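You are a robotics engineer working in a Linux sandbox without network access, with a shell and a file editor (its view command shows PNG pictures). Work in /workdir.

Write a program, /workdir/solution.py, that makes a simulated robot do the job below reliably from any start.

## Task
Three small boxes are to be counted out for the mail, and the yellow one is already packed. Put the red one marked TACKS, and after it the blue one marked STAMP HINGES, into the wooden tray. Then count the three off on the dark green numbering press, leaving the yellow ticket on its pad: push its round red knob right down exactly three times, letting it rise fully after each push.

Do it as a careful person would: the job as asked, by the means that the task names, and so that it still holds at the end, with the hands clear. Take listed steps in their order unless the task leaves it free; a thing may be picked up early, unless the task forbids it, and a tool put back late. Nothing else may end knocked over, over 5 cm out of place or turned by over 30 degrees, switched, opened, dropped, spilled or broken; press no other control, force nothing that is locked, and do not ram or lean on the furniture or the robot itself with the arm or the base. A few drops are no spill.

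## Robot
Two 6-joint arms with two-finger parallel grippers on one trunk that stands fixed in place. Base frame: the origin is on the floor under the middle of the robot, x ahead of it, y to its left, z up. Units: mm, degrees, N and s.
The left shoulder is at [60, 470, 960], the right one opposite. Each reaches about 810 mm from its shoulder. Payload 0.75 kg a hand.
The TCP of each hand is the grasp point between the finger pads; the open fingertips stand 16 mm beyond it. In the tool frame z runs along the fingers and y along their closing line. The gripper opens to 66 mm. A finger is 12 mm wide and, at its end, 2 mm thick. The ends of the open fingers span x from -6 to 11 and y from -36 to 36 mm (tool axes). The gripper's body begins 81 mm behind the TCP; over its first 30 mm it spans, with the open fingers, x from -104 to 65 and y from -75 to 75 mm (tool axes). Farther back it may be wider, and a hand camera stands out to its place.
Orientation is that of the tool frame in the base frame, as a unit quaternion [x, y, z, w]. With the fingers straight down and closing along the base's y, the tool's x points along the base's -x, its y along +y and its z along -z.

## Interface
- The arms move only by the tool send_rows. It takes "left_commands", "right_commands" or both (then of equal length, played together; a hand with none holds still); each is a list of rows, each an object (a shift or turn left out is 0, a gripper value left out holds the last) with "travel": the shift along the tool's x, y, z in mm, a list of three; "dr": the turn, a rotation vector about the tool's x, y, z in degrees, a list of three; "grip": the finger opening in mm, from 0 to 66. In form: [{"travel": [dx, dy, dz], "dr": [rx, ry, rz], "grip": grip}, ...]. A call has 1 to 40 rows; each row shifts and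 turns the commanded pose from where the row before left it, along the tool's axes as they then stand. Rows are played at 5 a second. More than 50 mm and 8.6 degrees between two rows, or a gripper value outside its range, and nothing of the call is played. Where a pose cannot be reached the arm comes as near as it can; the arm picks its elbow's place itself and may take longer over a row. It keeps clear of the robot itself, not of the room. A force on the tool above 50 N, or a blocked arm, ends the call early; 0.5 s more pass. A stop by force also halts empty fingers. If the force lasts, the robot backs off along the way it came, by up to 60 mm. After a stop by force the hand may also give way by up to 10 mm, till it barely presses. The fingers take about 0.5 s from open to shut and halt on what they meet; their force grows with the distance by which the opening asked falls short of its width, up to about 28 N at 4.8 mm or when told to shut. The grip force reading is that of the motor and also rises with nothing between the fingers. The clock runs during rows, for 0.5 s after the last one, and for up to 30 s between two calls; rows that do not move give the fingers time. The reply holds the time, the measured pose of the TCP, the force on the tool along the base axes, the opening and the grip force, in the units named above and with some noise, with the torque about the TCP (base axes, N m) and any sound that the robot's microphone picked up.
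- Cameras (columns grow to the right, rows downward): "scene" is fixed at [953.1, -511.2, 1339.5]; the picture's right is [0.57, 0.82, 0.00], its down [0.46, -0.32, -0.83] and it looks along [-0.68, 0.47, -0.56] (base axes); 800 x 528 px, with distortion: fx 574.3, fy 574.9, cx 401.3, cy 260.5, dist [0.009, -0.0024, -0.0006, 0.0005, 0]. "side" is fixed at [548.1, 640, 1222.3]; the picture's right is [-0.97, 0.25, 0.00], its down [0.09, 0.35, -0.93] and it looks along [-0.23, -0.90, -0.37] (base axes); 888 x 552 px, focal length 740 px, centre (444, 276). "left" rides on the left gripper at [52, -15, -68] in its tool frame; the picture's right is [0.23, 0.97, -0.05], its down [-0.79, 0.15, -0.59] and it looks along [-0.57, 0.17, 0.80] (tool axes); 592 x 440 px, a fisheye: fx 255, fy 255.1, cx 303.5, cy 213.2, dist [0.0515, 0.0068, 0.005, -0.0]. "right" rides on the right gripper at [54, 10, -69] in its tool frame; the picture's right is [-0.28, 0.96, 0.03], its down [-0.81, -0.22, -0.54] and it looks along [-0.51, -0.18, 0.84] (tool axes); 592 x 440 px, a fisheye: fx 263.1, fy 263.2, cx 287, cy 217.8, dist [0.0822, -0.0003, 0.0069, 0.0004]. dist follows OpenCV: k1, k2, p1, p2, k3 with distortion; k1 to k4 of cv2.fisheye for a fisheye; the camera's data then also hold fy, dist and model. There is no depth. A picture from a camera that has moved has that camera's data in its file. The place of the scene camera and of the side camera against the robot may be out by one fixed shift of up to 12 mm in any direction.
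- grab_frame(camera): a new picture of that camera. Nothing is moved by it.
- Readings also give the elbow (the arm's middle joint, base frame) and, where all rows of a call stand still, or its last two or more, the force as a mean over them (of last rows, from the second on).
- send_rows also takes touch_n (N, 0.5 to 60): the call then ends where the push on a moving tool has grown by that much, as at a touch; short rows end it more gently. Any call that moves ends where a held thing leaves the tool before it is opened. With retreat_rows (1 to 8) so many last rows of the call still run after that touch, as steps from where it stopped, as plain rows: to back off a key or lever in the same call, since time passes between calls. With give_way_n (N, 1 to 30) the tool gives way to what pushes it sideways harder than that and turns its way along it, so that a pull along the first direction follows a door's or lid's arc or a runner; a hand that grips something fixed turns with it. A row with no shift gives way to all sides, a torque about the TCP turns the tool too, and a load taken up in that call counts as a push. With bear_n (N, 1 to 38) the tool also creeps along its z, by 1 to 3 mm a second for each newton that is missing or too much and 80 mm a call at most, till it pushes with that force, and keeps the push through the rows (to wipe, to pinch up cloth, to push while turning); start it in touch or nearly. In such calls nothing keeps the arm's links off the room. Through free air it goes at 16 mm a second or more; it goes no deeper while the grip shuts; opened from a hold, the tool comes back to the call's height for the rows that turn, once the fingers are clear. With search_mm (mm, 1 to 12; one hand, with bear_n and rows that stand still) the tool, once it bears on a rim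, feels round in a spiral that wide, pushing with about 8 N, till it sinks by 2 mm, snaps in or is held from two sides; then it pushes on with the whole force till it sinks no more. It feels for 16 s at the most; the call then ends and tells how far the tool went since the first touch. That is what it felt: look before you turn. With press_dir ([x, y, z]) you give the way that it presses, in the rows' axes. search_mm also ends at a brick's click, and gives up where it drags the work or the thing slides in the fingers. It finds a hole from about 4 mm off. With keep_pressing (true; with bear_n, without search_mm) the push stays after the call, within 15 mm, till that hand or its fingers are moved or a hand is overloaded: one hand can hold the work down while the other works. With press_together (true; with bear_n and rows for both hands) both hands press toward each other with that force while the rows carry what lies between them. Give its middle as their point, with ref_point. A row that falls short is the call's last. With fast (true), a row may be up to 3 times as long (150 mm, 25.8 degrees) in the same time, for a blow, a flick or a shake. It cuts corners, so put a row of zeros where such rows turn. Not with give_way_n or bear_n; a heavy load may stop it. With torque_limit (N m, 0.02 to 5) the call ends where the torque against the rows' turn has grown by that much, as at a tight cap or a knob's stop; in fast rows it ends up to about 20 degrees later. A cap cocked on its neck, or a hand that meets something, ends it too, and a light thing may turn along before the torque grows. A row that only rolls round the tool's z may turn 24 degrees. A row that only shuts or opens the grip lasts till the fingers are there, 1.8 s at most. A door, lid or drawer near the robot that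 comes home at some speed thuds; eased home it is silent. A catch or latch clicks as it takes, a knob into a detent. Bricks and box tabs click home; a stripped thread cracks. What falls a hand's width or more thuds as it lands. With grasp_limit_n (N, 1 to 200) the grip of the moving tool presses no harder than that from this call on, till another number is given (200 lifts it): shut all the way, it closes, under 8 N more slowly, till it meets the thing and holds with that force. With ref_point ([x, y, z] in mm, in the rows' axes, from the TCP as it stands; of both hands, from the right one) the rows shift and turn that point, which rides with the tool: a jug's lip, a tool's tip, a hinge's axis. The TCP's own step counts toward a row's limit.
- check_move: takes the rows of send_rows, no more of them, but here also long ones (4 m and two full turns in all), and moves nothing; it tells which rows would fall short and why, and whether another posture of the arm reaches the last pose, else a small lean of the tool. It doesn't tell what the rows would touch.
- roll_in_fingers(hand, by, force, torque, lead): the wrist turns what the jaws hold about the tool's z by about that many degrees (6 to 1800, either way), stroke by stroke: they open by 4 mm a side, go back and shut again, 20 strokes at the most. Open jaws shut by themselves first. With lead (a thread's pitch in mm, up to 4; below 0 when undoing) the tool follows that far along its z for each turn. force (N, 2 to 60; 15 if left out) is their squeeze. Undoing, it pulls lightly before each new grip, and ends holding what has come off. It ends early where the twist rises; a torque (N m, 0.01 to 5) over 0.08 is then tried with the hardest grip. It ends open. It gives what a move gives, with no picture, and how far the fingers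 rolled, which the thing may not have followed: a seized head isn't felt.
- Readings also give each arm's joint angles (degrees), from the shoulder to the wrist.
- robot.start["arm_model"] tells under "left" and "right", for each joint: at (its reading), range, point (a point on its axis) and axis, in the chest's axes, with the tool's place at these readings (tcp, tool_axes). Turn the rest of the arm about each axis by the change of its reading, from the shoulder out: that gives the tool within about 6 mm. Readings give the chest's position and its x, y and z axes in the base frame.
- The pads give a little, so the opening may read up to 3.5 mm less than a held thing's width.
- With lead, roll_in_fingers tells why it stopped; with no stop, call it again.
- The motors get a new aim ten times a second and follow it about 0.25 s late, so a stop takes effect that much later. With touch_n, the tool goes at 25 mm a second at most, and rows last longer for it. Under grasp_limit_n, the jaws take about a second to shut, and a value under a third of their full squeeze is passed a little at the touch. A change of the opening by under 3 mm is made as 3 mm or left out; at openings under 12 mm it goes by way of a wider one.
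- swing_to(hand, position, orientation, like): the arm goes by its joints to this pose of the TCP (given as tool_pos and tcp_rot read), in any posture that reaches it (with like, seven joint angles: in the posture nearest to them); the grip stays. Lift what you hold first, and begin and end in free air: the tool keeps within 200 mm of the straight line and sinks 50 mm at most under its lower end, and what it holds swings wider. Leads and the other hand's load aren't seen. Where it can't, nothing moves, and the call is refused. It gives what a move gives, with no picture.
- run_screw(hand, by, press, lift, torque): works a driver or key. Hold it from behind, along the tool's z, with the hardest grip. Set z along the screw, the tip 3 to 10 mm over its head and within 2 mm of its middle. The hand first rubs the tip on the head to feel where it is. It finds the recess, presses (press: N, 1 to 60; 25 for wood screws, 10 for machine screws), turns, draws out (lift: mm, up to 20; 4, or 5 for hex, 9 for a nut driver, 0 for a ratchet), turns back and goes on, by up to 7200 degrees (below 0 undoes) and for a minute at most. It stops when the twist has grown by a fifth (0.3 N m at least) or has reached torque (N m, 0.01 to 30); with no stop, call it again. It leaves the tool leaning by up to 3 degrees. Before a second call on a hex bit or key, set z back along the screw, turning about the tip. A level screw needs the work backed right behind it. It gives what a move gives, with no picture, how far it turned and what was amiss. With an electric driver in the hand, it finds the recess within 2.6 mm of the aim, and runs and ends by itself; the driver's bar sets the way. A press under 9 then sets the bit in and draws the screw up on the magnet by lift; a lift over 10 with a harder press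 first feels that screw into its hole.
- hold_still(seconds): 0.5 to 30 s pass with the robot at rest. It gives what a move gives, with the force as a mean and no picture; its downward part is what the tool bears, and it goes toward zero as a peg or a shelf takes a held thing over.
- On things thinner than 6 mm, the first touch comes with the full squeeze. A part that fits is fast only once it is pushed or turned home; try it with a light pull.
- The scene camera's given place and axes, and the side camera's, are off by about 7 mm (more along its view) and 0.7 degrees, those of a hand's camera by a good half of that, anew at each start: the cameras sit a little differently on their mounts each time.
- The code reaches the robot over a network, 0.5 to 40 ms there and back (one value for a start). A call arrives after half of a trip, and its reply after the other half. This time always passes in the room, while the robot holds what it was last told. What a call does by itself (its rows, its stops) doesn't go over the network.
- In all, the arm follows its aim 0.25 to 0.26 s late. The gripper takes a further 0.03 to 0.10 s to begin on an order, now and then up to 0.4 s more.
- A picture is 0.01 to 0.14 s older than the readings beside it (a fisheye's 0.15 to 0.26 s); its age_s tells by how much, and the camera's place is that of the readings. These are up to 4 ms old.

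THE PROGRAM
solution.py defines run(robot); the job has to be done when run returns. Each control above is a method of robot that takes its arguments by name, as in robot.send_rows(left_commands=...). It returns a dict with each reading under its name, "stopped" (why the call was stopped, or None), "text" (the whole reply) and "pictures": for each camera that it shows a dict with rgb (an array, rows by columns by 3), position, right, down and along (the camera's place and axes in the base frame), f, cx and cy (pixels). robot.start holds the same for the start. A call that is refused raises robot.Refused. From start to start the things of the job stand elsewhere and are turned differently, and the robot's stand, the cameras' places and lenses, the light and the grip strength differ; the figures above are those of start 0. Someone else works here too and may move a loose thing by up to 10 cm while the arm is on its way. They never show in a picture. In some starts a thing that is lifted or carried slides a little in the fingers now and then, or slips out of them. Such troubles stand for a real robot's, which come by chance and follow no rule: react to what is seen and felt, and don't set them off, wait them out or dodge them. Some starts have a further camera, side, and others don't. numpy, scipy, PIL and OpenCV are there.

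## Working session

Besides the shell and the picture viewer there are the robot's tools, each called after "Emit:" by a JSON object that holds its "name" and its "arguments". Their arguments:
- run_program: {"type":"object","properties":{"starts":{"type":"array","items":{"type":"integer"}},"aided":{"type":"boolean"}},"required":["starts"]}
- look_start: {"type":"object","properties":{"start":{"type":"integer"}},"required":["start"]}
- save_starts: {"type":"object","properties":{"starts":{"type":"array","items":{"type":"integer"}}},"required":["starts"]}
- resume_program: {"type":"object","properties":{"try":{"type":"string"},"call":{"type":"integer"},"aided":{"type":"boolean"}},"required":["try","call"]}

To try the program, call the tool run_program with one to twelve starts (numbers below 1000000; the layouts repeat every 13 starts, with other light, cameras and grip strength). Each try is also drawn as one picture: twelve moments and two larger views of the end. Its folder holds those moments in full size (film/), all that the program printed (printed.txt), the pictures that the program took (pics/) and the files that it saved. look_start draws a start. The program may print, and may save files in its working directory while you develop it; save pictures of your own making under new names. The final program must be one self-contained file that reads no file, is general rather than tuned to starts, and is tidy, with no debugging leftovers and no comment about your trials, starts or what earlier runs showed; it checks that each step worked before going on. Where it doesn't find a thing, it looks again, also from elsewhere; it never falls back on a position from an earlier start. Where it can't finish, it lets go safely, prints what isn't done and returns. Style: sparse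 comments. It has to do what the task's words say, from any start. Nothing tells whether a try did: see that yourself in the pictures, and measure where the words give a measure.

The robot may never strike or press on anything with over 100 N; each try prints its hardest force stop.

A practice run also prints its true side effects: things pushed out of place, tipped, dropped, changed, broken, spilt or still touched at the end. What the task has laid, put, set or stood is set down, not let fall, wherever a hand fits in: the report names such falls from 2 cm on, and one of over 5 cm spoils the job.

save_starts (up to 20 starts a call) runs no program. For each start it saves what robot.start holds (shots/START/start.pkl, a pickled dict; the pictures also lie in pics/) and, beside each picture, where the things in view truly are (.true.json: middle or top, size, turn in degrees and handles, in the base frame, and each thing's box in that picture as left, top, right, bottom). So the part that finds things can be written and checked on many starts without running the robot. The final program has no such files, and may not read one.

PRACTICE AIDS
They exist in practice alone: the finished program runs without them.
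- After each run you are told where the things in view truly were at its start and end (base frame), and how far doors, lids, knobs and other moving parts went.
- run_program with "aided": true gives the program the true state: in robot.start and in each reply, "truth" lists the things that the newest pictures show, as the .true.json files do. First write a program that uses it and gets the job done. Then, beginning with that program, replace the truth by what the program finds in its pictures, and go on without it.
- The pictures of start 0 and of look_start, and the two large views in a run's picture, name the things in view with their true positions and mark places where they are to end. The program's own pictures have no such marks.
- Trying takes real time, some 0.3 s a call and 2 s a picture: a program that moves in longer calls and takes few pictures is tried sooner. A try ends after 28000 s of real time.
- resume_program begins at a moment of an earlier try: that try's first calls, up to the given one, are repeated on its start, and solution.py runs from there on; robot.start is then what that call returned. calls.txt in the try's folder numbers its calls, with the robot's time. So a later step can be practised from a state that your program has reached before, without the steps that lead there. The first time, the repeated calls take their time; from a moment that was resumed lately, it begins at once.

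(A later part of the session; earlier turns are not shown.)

```bash
cd /workdir && ls && wc -l src/* && cat src/a_vision.py
```

```text
build.sh
dev
pics
runs
shots
solution.py
src
start0
view
  390 src/a_vision.py
  201 src/b_arm.py
  491 src/c_job.py
   53 src/z_debug.py
 1135 total
"""Packs the red and the blue box into the tray, then works the numbering press three times."""
import itertools
from dataclasses import dataclass, replace

import cv2
import numpy as np
from numpy.lib.stride_tricks import sliding_window_view
from scipy.spatial.transform import Rotation

UP = np.array([0.0, 0.0, 1.0])
USUAL_DESK = 730.0  # only seeds the search; heights are measured
WORK_AREA = (np.array([200.0, -620.0]), np.array([800.0, 560.0]))
OPEN = 66.0
FINGERTIP = np.array([3.0, 0.0, 16.0])
TRAY_FLOOR = 4.0
TRAY_WALL = 6.0
TICKET_HEIGHT = 14.0
KNOB_HEIGHT = 136.0
KNOB_BEHIND_TICKET = 41.0
LEVER = np.array([54.0, 61.0])  # the raised knob, ahead of and above its pivot
LEVER_ANGLE = 18.0


def unit(v):
    return v / (np.linalg.norm(v, axis=-1, keepdims=True) + 1e-12)


def turn(axis, degrees):
    return Rotation.from_euler(axis, degrees, degrees=True).as_matrix()


def wrap(degrees, period=360.0):
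    return (degrees + period / 2) % period - period / 2


def bearing(v):
    return float(np.degrees(np.arctan2(v[1], v[0])))


def flat(v):
    return float(np.hypot(v[0], v[1]))


# ---------------------------------------------------------------- shapes

@dataclass(frozen=True, eq=False)
class Kind:
    """A convex shape. Its outline steps by `contrast` in `mix`, a sum of log colour channels;
    its top reaches `depth` in the sum `hue`; its lettering is light in the channel `ink`."""
    points: np.ndarray
    cell: float
    mix: tuple
    contrast: float
    hue: tuple
    depth: float
    ink: int = None

    @property
    def size(self):
        return np.ptp(self.points, axis=0)


@dataclass
class Thing:
    kind: Kind
    pos: np.ndarray
    yaw: float
    score: float = 0.0
    tilt: np.ndarray = None
    view: object = None

    @property
    def top(self):
        return self.pos + UP * self.kind.points[:, 2].max()

    def to_base(self, local):
        return np.asarray(local, float) @ turn("z", self.yaw).T + self.pos

    def to_local(self, points):
        return (points - self.pos) @ turn("z", self.yaw)


def cuboid(length, width, height):
    return np.array(list(itertools.product((-length / 2, length / 2), (-width / 2, width / 2), (0.0, height))))


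def knob_head():
    a = np.linspace(0, 2 * np.pi, 24, endpoint=False)
    rings = [np.c_[r * np.cos(a), r * np.sin(a), np.full(24, z)]
             for r, z in ((1.0, 0.0), (16.0, -3.0), (18.5, -13.0), (10.0, -19.0))]
    return np.vstack(rings) @ turn("y", LEVER_ANGLE).T


def resting_ways(box):
    """A box label up, then on each face whatever shows on top."""
    return [box] + [replace(box, points=cuboid(*size), ink=None)
                    for size in ((75, 50, 35), (75, 35, 50), (50, 35, 75))]


BOXES = {"red": resting_ways(Kind(cuboid(75, 50, 35), 2.5, (1, -1, 0), 0.25, (1, -1, 0), 0.55, 1)),
         "blue": resting_ways(Kind(cuboid(75, 50, 35), 2.5, (-1, 0, 1), 0.5, (-1, 0, 1), 0.1, 0))}
YELLOW_BOX = Kind(cuboid(75, 50, 35), 2.5, (-0.3, 1.4, -1), 0.25, (-1, 2, -1), 0.55)
TRAY = Kind(cuboid(200, 260, 35), 5.0, (-1, 2, -1), 0.22, (-1, 2, -1), 0.0)
TICKET = Kind(cuboid(140, 90, 0), 4.0, (0.3, 1.4, -1), 1.0, (-1, 2, -1), 0.5)
KNOB = Kind(knob_head(), 2.0, (1.2, -1, 0), 0.4, (1, -1, 0), 0.45)


# ---------------------------------------------------------------- cameras

class View:
    """A picture with its camera; `pivot` is the point about which its pose may be tilted."""

    def __init__(self, picture):
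        self.rgb = cv2.GaussianBlur(np.asarray(picture["rgb"], np.float32), (0, 0), 0.8)
        self.pos = np.array(picture["position"], float)
        self.axes = np.array([picture["right"], picture["down"], picture["along"]], float).T
        self.focal = np.array([picture["f"], picture.get("fy", picture["f"])])
        self.centre = np.array([picture["cx"], picture["cy"]])
        self.dist = np.r_[picture.get("dist", []), np.zeros(5)]
        self.fisheye = picture.get("model") == "fisheye"
        self.pivot = self.pos
        self.tilt_doubt = 0.1
        self.blockers = []
        self.maps = {}

    def project(self, points):
        x, y, z = np.moveaxis((points - self.pos) @ self.axes, -1, 0)
        k = self.dist
        if self.fisheye:
            r = np.hypot(x, y) + 1e-9
            a = np.arctan2(r, z)
            gain = a * np.polyval([k[3], k[2], k[1], k[0], 1], np.minimum(a * a, 2.0)) / r
            x, y = x * gain, y * gain
        else:
            x, y = x / np.maximum(z, 1), y / np.maximum(z, 1)
            r2 = np.minimum(x * x + y * y, 2.0)
            gain = np.polyval([k[4], k[1], k[0], 1], r2)
            x, y = (x * gain + 2 * k[2] * x * y + k[3] * (r2 + 2 * x * x),
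                    y * gain + 2 * k[3] * x * y + k[2] * (r2 + 2 * y * y))
        return np.stack([x, y], -1) * self.focal + self.centre

    def shows(self, points):
        uv, rays = self.project(points), unit(points - self.pos)
        good = np.all((uv > 1) & (uv < np.array(self.rgb.shape[1::-1]) - 2), -1)
        good &= rays @ self.axes[:, 2] > 0.5
        for planes in self.blockers:
            good &= ~np.all(rays @ planes.T < 0.015, -1)
        return good

    def silhouette(self, points):
        """Indices of the points on the outline, clockwise in the picture."""
        along = unit(points.mean(0) - self.pos)
        right = unit(np.cross(self.axes[:, 1], along))
        local = (points - self.pos) @ np.array([right, np.cross(along, right), along]).T
        seen = 1000 * local[:, :2] / np.maximum(local[:, 2:], 1)
        return cv2.convexHull(seen.astype(np.float32), returnPoints=False).ravel()

    def hide_behind(self, points):
        rays = points[self.silhouette(points)] - self.pos
        self.blockers.append(unit(np.cross(np.roll(rays, -1, 0), rays)))

    def colour_map(self, mix, near):
        """The colour mix, with lettering up to 4 mm wide closed over."""
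        size = 1 + 2 * int(min(2.0 * self.scale(near) + 0.5, 7))
        if (mix, size) not in self.maps:
            raw = np.log(self.rgb + 8) @ np.array(mix, np.float32)
            disc = cv2.getStructuringElement(cv2.MORPH_ELLIPSE, (size, size))
            self.maps[mix, size] = cv2.morphologyEx(raw, cv2.MORPH_CLOSE, disc)
        return self.maps[mix, size]

    def scale(self, point):
        return self.focal[0] / np.linalg.norm(point - self.pos)

    def tilted(self, points, tilt):
        rot = Rotation.from_rotvec([*tilt, 0.0], degrees=True).as_matrix()
        return (points - self.pivot) @ rot.T + self.pivot


def sample(image, uv):
    uv = uv.astype(np.float32)
    grid = uv.reshape(-1, uv.shape[-2], 2)
    values = cv2.remap(image, grid[..., 0], grid[..., 1], cv2.INTER_LINEAR, borderMode=cv2.BORDER_REPLICATE)
    return values.reshape(uv.shape[:-1] + image.shape[2:])


def outward(here, ahead):
    along = unit(ahead - here)
    return np.c_[along[:, 1], -along[:, 0]]


def outline(view, local, placed, count):
    """Points spread over a shape's silhouette, and the same points a little farther along it."""
    corners = local[view.silhouette(placed)]
    rays = unit(placed[view.silhouette(placed)] - view.pos)
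    lengths = np.linalg.norm(np.roll(rays, -1, 0) - rays, axis=1) + 1e-9
    marks = (np.arange(count) + 0.5) / count * lengths.sum()
    edge = np.searchsorted(np.cumsum(lengths), marks)
    part = (marks - np.cumsum(lengths)[edge]) / lengths[edge] + 1
    spans = (np.roll(corners, -1, 0) - corners)[edge]
    points = corners[edge] + spans * part[:, None]
    return points, points + 0.1 * unit(spans)


def find_edges(image, uv, normals, reach, width=1.5):
    """Offset and height of the best falling step along each normal."""
    steps = np.arange(-reach, reach + 0.01, 0.25)
    line = uv[:, None] + steps[:, None] * normals[:, None]
    across = normals[:, None]
    fall = sample(image, line - width * across) - sample(image, line + width * across)
    best = (fall * (1 - 0.4 * (steps / reach) ** 2)).argmax(1)
    return steps[best], fall[np.arange(len(uv)), best]


def fit_edges(draw, x, prior, doubt, found, normals, weights, noise):
    """Robust least squares of draw(x) against edge points, with a Gaussian prior on x."""
    for _ in range(3):
        uv = draw(x)
        miss = ((uv - found) * normals).sum(1)
        slope = np.array([((draw(x + d) - uv) * normals).sum(1) / 0.01 for d in 0.01 * np.eye(len(x))])
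        w = weights / (noise ** 2 + miss ** 2)
        x = x - np.linalg.solve(slope * w @ slope.T + np.diag(doubt ** -2.0),
                                slope @ (w * miss) + (x - prior) / doubt ** 2)
    return x


def finger_edges(width):
    """Points on the two fingers' outlines in the tool frame, and points just ahead of them."""
    edges = (((13.4, 11.3, -8), (8, 1.8, 16.3), 12), ((8, 0, 16.3), (-1.5, 0, 16), 6),
             ((-1.5, 0, 16), (-11.2, 2.5, -12), 12))
    points = np.vstack([np.linspace(a, b, n + 2)[1:-1] for a, b, n in edges]) + [0, width / 2, 0]
    along = np.vstack([np.tile(0.1 * unit(np.subtract(a, b)), (n, 1)) for a, b, n in edges])
    mirror = np.array([1, -1, 1])
    return np.r_[points, points * mirror], np.r_[points + along, (points - along) * mirror]


def finger_hulls(width):
    finger = np.array([(8, 0, 16.3), (8, 2, 16.3), (-1.5, 0, 16), (-33, 0, -81), (-33, 45, -81),
                       (20, 0, -81), (22, 45, -81), (23, 30, -42), (23, 42, -55)]) + [0, width / 2, 0]
    return finger, finger * [1, -1, 1]


def mount_shift(view, shade, tcp, rot, width):
    """How far a hand's camera truly sits from its given place (tool frame), told by the fingers in it."""
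    points, ahead = (p @ rot.T + tcp for p in finger_edges(width))
    normals = outward(view.project(points), view.project(ahead))
    span = np.arange(-18, 18.1, 1.5)
    shifts = np.array(list(itertools.product(span, span[4:-4], span)))
    uv = view.project(points - (shifts @ rot.T)[:, None])
    fall = sample(shade, uv - 3 * normals) - sample(shade, uv + 3 * normals)
    shift = shifts[(np.clip(fall, -1, 2).mean(1) - 0.0005 * (shifts ** 2).sum(1)).argmax()]

    def draw(x):
        return view.project(points - rot @ x)

    for reach in (4, 3, 3):
        uv = draw(shift)
        offset, height = find_edges(shade, uv, normals, reach)
        shift = fit_edges(draw, shift, 0, np.full(3, 5.0), uv + offset[:, None] * normals, normals,
                          np.clip(height, 0, 1), 1.0)
    return shift, np.mean((abs(offset) < 1.2) & (height > 0.4))


# ---------------------------------------------------------------- finding things

def scan(view, kind, centre, cells, yaws):
    """Best coarse poses of a shape within so many grid cells of a point."""
    top = centre + UP * kind.points[:, 2].max()
    rim = int((np.linalg.norm(kind.size[:2]) / 2 + 2 * kind.size[2]) / kind.cell) + 4
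    axis = np.arange(-cells - rim, cells + rim + 1) * kind.cell
    grid = top + np.stack(np.meshgrid(axis, axis, [0.0], indexing="ij"), -1)[:, :, 0]
    visible = view.shows(grid)
    if visible[rim:-rim, rim:-rim].sum() < 10:
        return []
    plan = np.where(visible, sample(view.colour_map(kind.mix, top), view.project(grid)), np.nan)
    windows = sliding_window_view(plan, (2 * cells + 1,) * 2)
    gap = max(1.5 * kind.cell, 1.5 / view.scale(top))
    scores = []
    for yaw in yaws:
        placed = kind.points @ turn("z", yaw).T + centre
        rays = np.array(outline(view, placed, placed, 40)) - view.pos
        here, ahead = (view.pos + rays * ((top[2] - view.pos[2]) / rays[..., 2:]) - top)[..., :2]
        normals = -outward(here, ahead)
        inner, outer = (np.clip(np.round((here + side * gap * normals) / kind.cell).astype(int) + rim, 0, 2 * rim)
                        for side in (-1, 1))
        fall = (windows[inner[:, 0], inner[:, 1]] - windows[outer[:, 0], outer[:, 1]]) / kind.contrast
        scores.append(np.nan_to_num(np.tanh(np.maximum(fall, -0.2)), nan=0.3).mean(0))
    best, which = np.max(scores, 0), np.argmax(scores, 0)
    peaks = np.argwhere((best >= cv2.dilate(best, np.ones((15, 15)))) & (best > 0.42))
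    return [Thing(kind, centre + np.r_[(p - cells) * kind.cell, 0], yaws[which[tuple(p)]], best[tuple(p)])
            for p in peaks]


def refine(view, guess, height_doubt):
    """Fits the silhouette to the picture's edges; the score is the share of it that they bear out."""
    kind = guess.kind
    image = view.colour_map(kind.mix, guess.top)
    scale = view.scale(guess.top)
    x = prior = np.r_[guess.pos, guess.yaw, 0.0, 0.0]
    doubt = np.array([50, 50, height_doubt, 30, view.tilt_doubt, view.tilt_doubt])
    if kind is KNOB:
        doubt[3:] = 0.01

    def place(local, v):
        return view.tilted(local @ turn("z", v[3]).T + v[:3], v[4:])

    for reach in (3.0, 2.2, 1.5, 1.0, 1.0):
        points, ahead = outline(view, kind.points, place(kind.points, x), 72)
        uv = view.project(place(points, x))
        normals = outward(uv, view.project(place(ahead, x)))
        pixels = max(reach * kind.cell * scale, 3.0)
        offset, height = find_edges(image, uv, normals, pixels, 2.0)
        visible = view.shows(place(points, x))
        weights = 0.3 * visible * np.clip(height / kind.contrast, 0, 1) ** 2
        x = fit_edges(lambda v: view.project(place(points, v)), x, prior, doubt,
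                      uv + offset[:, None] * normals, normals, weights, max(1.0, pixels / 5))
    slack = 1.0 + 0.25 * kind.cell * scale
    borne = np.clip(height / kind.contrast, 0, 1) / (1 + (offset / slack) ** 4)
    score = (borne[visible].sum() + 0.2 * (~visible).sum()) / (visible.sum() + 0.5 * (~visible).sum())
    thing = Thing(kind, x[:3], x[3], score, x[4:], view)
    thing.score *= likeness(thing)
    return thing


def likeness(thing):
    """From 0 to 1: whether the top face has the right colour and lettering."""
    kind, view = thing.kind, thing.view
    u, v = np.meshgrid(*[np.linspace(-0.4, 0.4, 28)] * 2)
    local = np.c_[u.ravel(), v.ravel(), np.zeros(u.size)] * kind.size
    points = view.tilted(thing.to_base(local - 9 * UP if kind is KNOB else local + kind.size * UP), thing.tilt)
    colours = np.log(sample(view.rgb, view.project(points))[view.shows(points)] + 8)
    if len(colours) < 100:
        return 0.0
    hue = colours @ kind.hue
    value = np.clip(1 + (np.percentile(hue, 60) - kind.depth) / 0.3, 0, 1)
    if kind.ink is not None:
        ground = np.median(colours[hue >= np.median(hue), kind.ink])
        value *= np.interp(np.mean(colours[:, kind.ink] > ground + 0.2), (0.01, 0.08), (0.65, 1))
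    return value


def candidates(view, kind, z, near=None, radius=0.0, yaws=None, height_doubt=10.0):
    """Fitted instances of a shape at about this height, near a point or anywhere in the work area."""
    if yaws is None:
        yaws = np.arange(0, 180, 4.0 if kind is TRAY else 7.5)
    low, high = WORK_AREA if near is None else (near[:2] - radius, near[:2] + radius)
    counts = np.ceil((high - low) / 150).astype(int)
    tile = (high - low) / counts
    cells = int(np.ceil(tile.max() / 2 / kind.cell))
    rough = [t for index in np.ndindex(*counts)
             for t in scan(view, kind, np.r_[low + (np.array(index) + 0.5) * tile, z], cells, yaws)]
    chosen = []
    for thing in sorted(rough, key=lambda t: -t.score):
        if len(chosen) < 6 and all(flat(thing.pos - t.pos) > 6 * kind.cell for t in chosen):
            chosen.append(thing)
    return sorted((refine(view, t, height_doubt) for t in chosen), key=lambda t: -t.score)


def best_of(things, least):
    return max((t for t in things if t.score >= least), key=lambda t: t.score, default=None)


def consensus(things):
    """The find that the cameras together bear out best."""
    def backing(thing):
        return [t for t in things if flat(t.pos - thing.pos) < 55 and (t is thing or t.view is not thing.view)]

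    def weights(group):
        return [(t.score - 0.45) ** 2 for t in group]

    things = [t for t in things if t.score > 0.5]
    lead = max(things, key=lambda t: sum(weights(backing(t))) + 0.01 * t.score, default=None)
    if lead is None or sum(weights(backing(lead))) < 0.02:
        return None
    return replace(lead, pos=np.average([t.pos for t in backing(lead)], 0, weights(backing(lead))))


def footprint(size):
    """Corners and edge middles of a rectangle."""
    return np.array([(x, y, 0) for x in (-0.5, 0, 0.5) for y in (-0.5, 0, 0.5) if x or y]) * size


def outside(local, size):
    """Signed distance of points from a rectangle about the origin."""
    over = abs(local[..., :2]) - np.asarray(size)[:2] / 2
    return np.linalg.norm(np.maximum(over, 0), axis=-1) + np.minimum(over.max(-1), 0)


def overhang(box, tray):
    """How far a box reaches over the tray's inner walls; negative when it is clear of them."""
    return outside(tray.to_local(box.to_base(footprint(box.kind.size))), TRAY.size).max() + TRAY_WALL
```

```bash
cd /workdir && cat src/b_arm.py
```

```text
# ---------------------------------------------------------------- arms

class Setback(Exception):
    """A step did not work out; it may be tried again."""


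def pointing(yaw, pitch=0.0, roll=0.0):
    """Fingers down and closing across `yaw`; pitch leans them toward it, roll to its left."""
    return turn("z", yaw) @ turn("x", roll) @ turn("y", 180 - pitch)


class Arm:
    def __init__(self, rig, side):
        self.rig, self.side = rig, side
        model = rig.robot.start["arm_model"][side]
        joints = np.array(model["point"])
        self.shoulder = joints[1] + rig.readings["chest position"]
        self.hand_length = np.linalg.norm(joints[5] - model["tcp"])
        self.span = np.linalg.norm(joints[3] - joints[1]) + np.linalg.norm(joints[5] - joints[3])
        self.aim, self.aim_rot = self.pos, self.rot
        self.mount, self.mount_quality = np.zeros(3), 0.5
        self.load = None

    @property
    def pos(self):
        return np.array(self.rig.readings[self.side + "_tool_pos"])

    @property
    def rot(self):
        return Rotation.from_quat(self.rig.readings[self.side + "_tcp_rot"]).as_matrix()

    @property
    def width(self):
        return self.rig.readings[self.side + "_grip_width"]

    @property
    def force(self):
        return np.array(self.rig.readings[self.side + "_force"])

    @property
    def elbow(self):
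        return np.array(self.rig.readings[self.side + "_elbow"])

    @property
    def wrist(self):
        return self.pos - self.hand_length * self.rot[:, 2]

    @property
    def tip(self):
        return self.pos + self.rot @ FINGERTIP

    @property
    def lag(self):
        """How far the tool stands above its command."""
        return self.pos[2] - self.aim[2]

    def strain(self, pos, rot):
        """Cost of poses: a stretched arm reads false forces, and the wrist's roll is limited."""
        offset = pos - self.shoulder
        spare = self.span - np.linalg.norm(offset - self.hand_length * rot[..., 2], axis=-1)
        twist = abs(wrap(np.degrees(np.arctan2(-rot[..., 1, 0], -rot[..., 0, 0])
                                    - np.arctan2(offset[..., 1], offset[..., 0]))))
        return ((np.maximum(90 - spare, 0) / 30) ** 2 + (np.maximum(42 - spare, 0) / 5) ** 2
                + (twist / 90) ** 2 + (np.maximum(twist - 130, 0) / 5) ** 2)

    def compliance(self):
        """The fingertips' give in mm per N, from the joints' springs (N m per radian)."""
        across = unit(np.cross(UP, self.wrist - self.shoulder))
        springs = ((UP, self.shoulder, 150), (across, self.shoulder, 230), (across, self.elbow, 300),
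                   (unit(self.wrist - self.elbow), self.wrist, 150), (across, self.wrist, 150))
        sweeps = [np.cross(axis, self.tip - point) / np.sqrt(1000 * k) for axis, point, k in springs]
        return sum(np.outer(s, s) for s in sweeps)

    def hulls(self):
        """Convex point sets that cover the fingers and their load, and those that cover the rest."""
        near = list(finger_hulls(self.width)) + ([] if self.load is None else [self.load])
        body = np.r_[cuboid(170, 150, 40) + [-20, 0, -121], cuboid(80, 80, 0) - UP * self.hand_length]
        link = cuboid(60, 60, 60) - 30 * UP
        far = [body @ self.rot.T + self.pos, np.r_[link + self.wrist, link + self.elbow],
               np.r_[link + self.elbow, link + self.shoulder]]
        return [points @ self.rot.T + self.pos for points in near], far

    def lean_and_yaw(self, pos, rot):
        axis = np.cross(-UP, rot[:, 2])
        lean = unit(axis) * np.degrees(np.arctan2(np.linalg.norm(axis), -rot[2, 2]))
        upright = Rotation.from_rotvec(-lean, degrees=True).apply(-rot[:, 0])
        radial = bearing(pos - self.shoulder)
        return np.r_[lean[:2], radial + wrap(bearing(upright) - radial)]

    def move(self, pos, rot=None, step=35.0):
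        """Commands a straight line, `step` mm a row, rolling the wrist the way that has no stop."""
        rot = self.aim_rot if rot is None else rot
        start, end = self.lean_and_yaw(self.aim, self.aim_rot), self.lean_and_yaw(pos, rot)
        count = int(max(np.linalg.norm(pos - self.aim) / step, np.linalg.norm(end - start) / 7)) + 1
        frames = [Rotation.from_rotvec([x, y, 0], degrees=True) * Rotation.from_matrix(pointing(yaw))
                  for x, y, yaw in np.linspace(start, end, count + 1)]
        rows = [{"travel": a.inv().apply((pos - self.aim) / count).tolist(),
                 "dr": (a.inv() * b).as_rotvec(degrees=True).tolist()} for a, b in zip(frames, frames[1:])]
        self.aim, self.aim_rot = np.array(pos, float), rot
        for first in range(0, count, 40):
            self.send(rows[first:first + 40])

    def send(self, rows, **options):
        try:
            reply = self.rig.robot.send_rows(**{self.side + "_commands": rows}, **options)
        except self.rig.robot.Refused as refusal:
            self.aim, self.aim_rot = self.pos, self.rot
            raise Setback(f"a move was refused: {refusal}") from refusal
        self.rig.readings = reply
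        if reply["stopped"] or "commanded pose is now" in reply["text"]:
            self.aim, self.aim_rot = self.pos, self.rot
        if reply["stopped"]:
            raise Setback(reply["stopped"])

    def grip(self, width, **options):
        self.send([{"grip": float(width)}, {"grip": float(width)}], **options)

    def settle(self, pos, slack, tries=4):
        """Moves the command on until the soft joints have brought the tool to `pos`."""
        for _ in range(tries):
            miss = pos - self.pos
            if np.all(abs(miss) < slack):
                return
            self.move(self.aim + np.clip(miss * (abs(miss) > np.divide(slack, 3)), -15, 15), step=10)

    def rise_to(self, z, step=30.0):
        if self.pos[2] < z:
            self.move(np.r_[self.aim[:2], max(z + 12, self.aim[2])], step=step)
        for _ in range(2):
            if self.pos[2] < z - 3:
                self.move(self.aim + UP * min(z - self.pos[2], 20), step=step)

    def travel(self, pos, rot, clear):
        """Goes to a pose with the level part of the way at the height `clear` or above."""
        if self.pos[2] < clear - 25:
            self.move(*self.within_reach(np.r_[self.aim[:2], clear], self.aim_rot))
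        if pos[2] < clear - 25:
            self.move(*self.within_reach(np.r_[pos[:2], clear], rot))
        self.move(pos, rot)

    def within_reach(self, pos, rot):
        """The pose, with the fingers leaning away from the shoulder as far as the reach asks."""
        axis = unit(np.cross(pos - self.shoulder, UP))
        for lean in range(0, 46, 3):
            leaning = Rotation.from_rotvec(axis * lean, degrees=True).as_matrix() @ rot
            if np.linalg.norm(pos - self.hand_length * leaning[:, 2] - self.shoulder) < self.span - 45:
                break
        return pos, leaning

    def viewpoint(self, target, distance):
        """A pose from which the hand's camera has the target clear of the fingers."""
        seen = np.array([52 - 0.25 * distance, 0, distance - 68])
        radial = bearing(target - self.shoulder)
        poses = [(target - pointing(radial, lean) @ seen, pointing(radial, lean), lean) for lean in range(0, 46, 3)]
        return min(poses, key=lambda p: self.strain(p[0], p[1]) + (p[2] / 15) ** 2)[:2]

    def lower_until_touch(self, expected, free_lag):
        """Sinks until the tool stops following; returns how far above `expected` that was."""
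        while self.lag < free_lag + 9:
            if self.pos[2] < expected - 25:
                raise Setback("nothing was felt under the box")
            before = self.pos[2]
            step = 10.0 if before - expected > 14 else 5.0
            self.move(self.aim - step * UP, step=6)
            if before - self.pos[2] > 0.75 * step:
                free_lag = self.lag
        height = self.pos[2] - expected
        self.move(self.aim + UP * (self.lag - free_lag))
        return height


class Rig:
    """The robot's arms and cameras."""

    def __init__(self, robot):
        self.robot = robot
        self.readings = robot.start
        self.arms = {side: Arm(self, side) for side in ("left", "right")}
        self.fixed = [name for name in ("scene", "side") if name in robot.start["pictures"]]

    def look(self, camera):
        return self.view(camera, self.robot.grab_frame(camera=camera)["pictures"][camera])

    def view(self, camera, picture):
        view = View(picture)
        arm = self.arms.get(camera)
        if arm is None:
            hulls = [hull for a in self.arms.values() for group in a.hulls() for hull in group]
        else:
            if arm.mount_quality < 0.93 and arm.width > OPEN - 3:
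                shift, quality = mount_shift(view, -np.sqrt(view.rgb[..., 0]), arm.pos, arm.rot, arm.width)
                if quality > arm.mount_quality:
                    arm.mount, arm.mount_quality = shift, quality
            view.pos = view.pos + arm.rot @ arm.mount
            view.pivot, view.tilt_doubt = arm.pos, 3.0
            hulls = arm.hulls()[0]
        for hull in hulls:
            view.hide_behind(hull)
        return view
```

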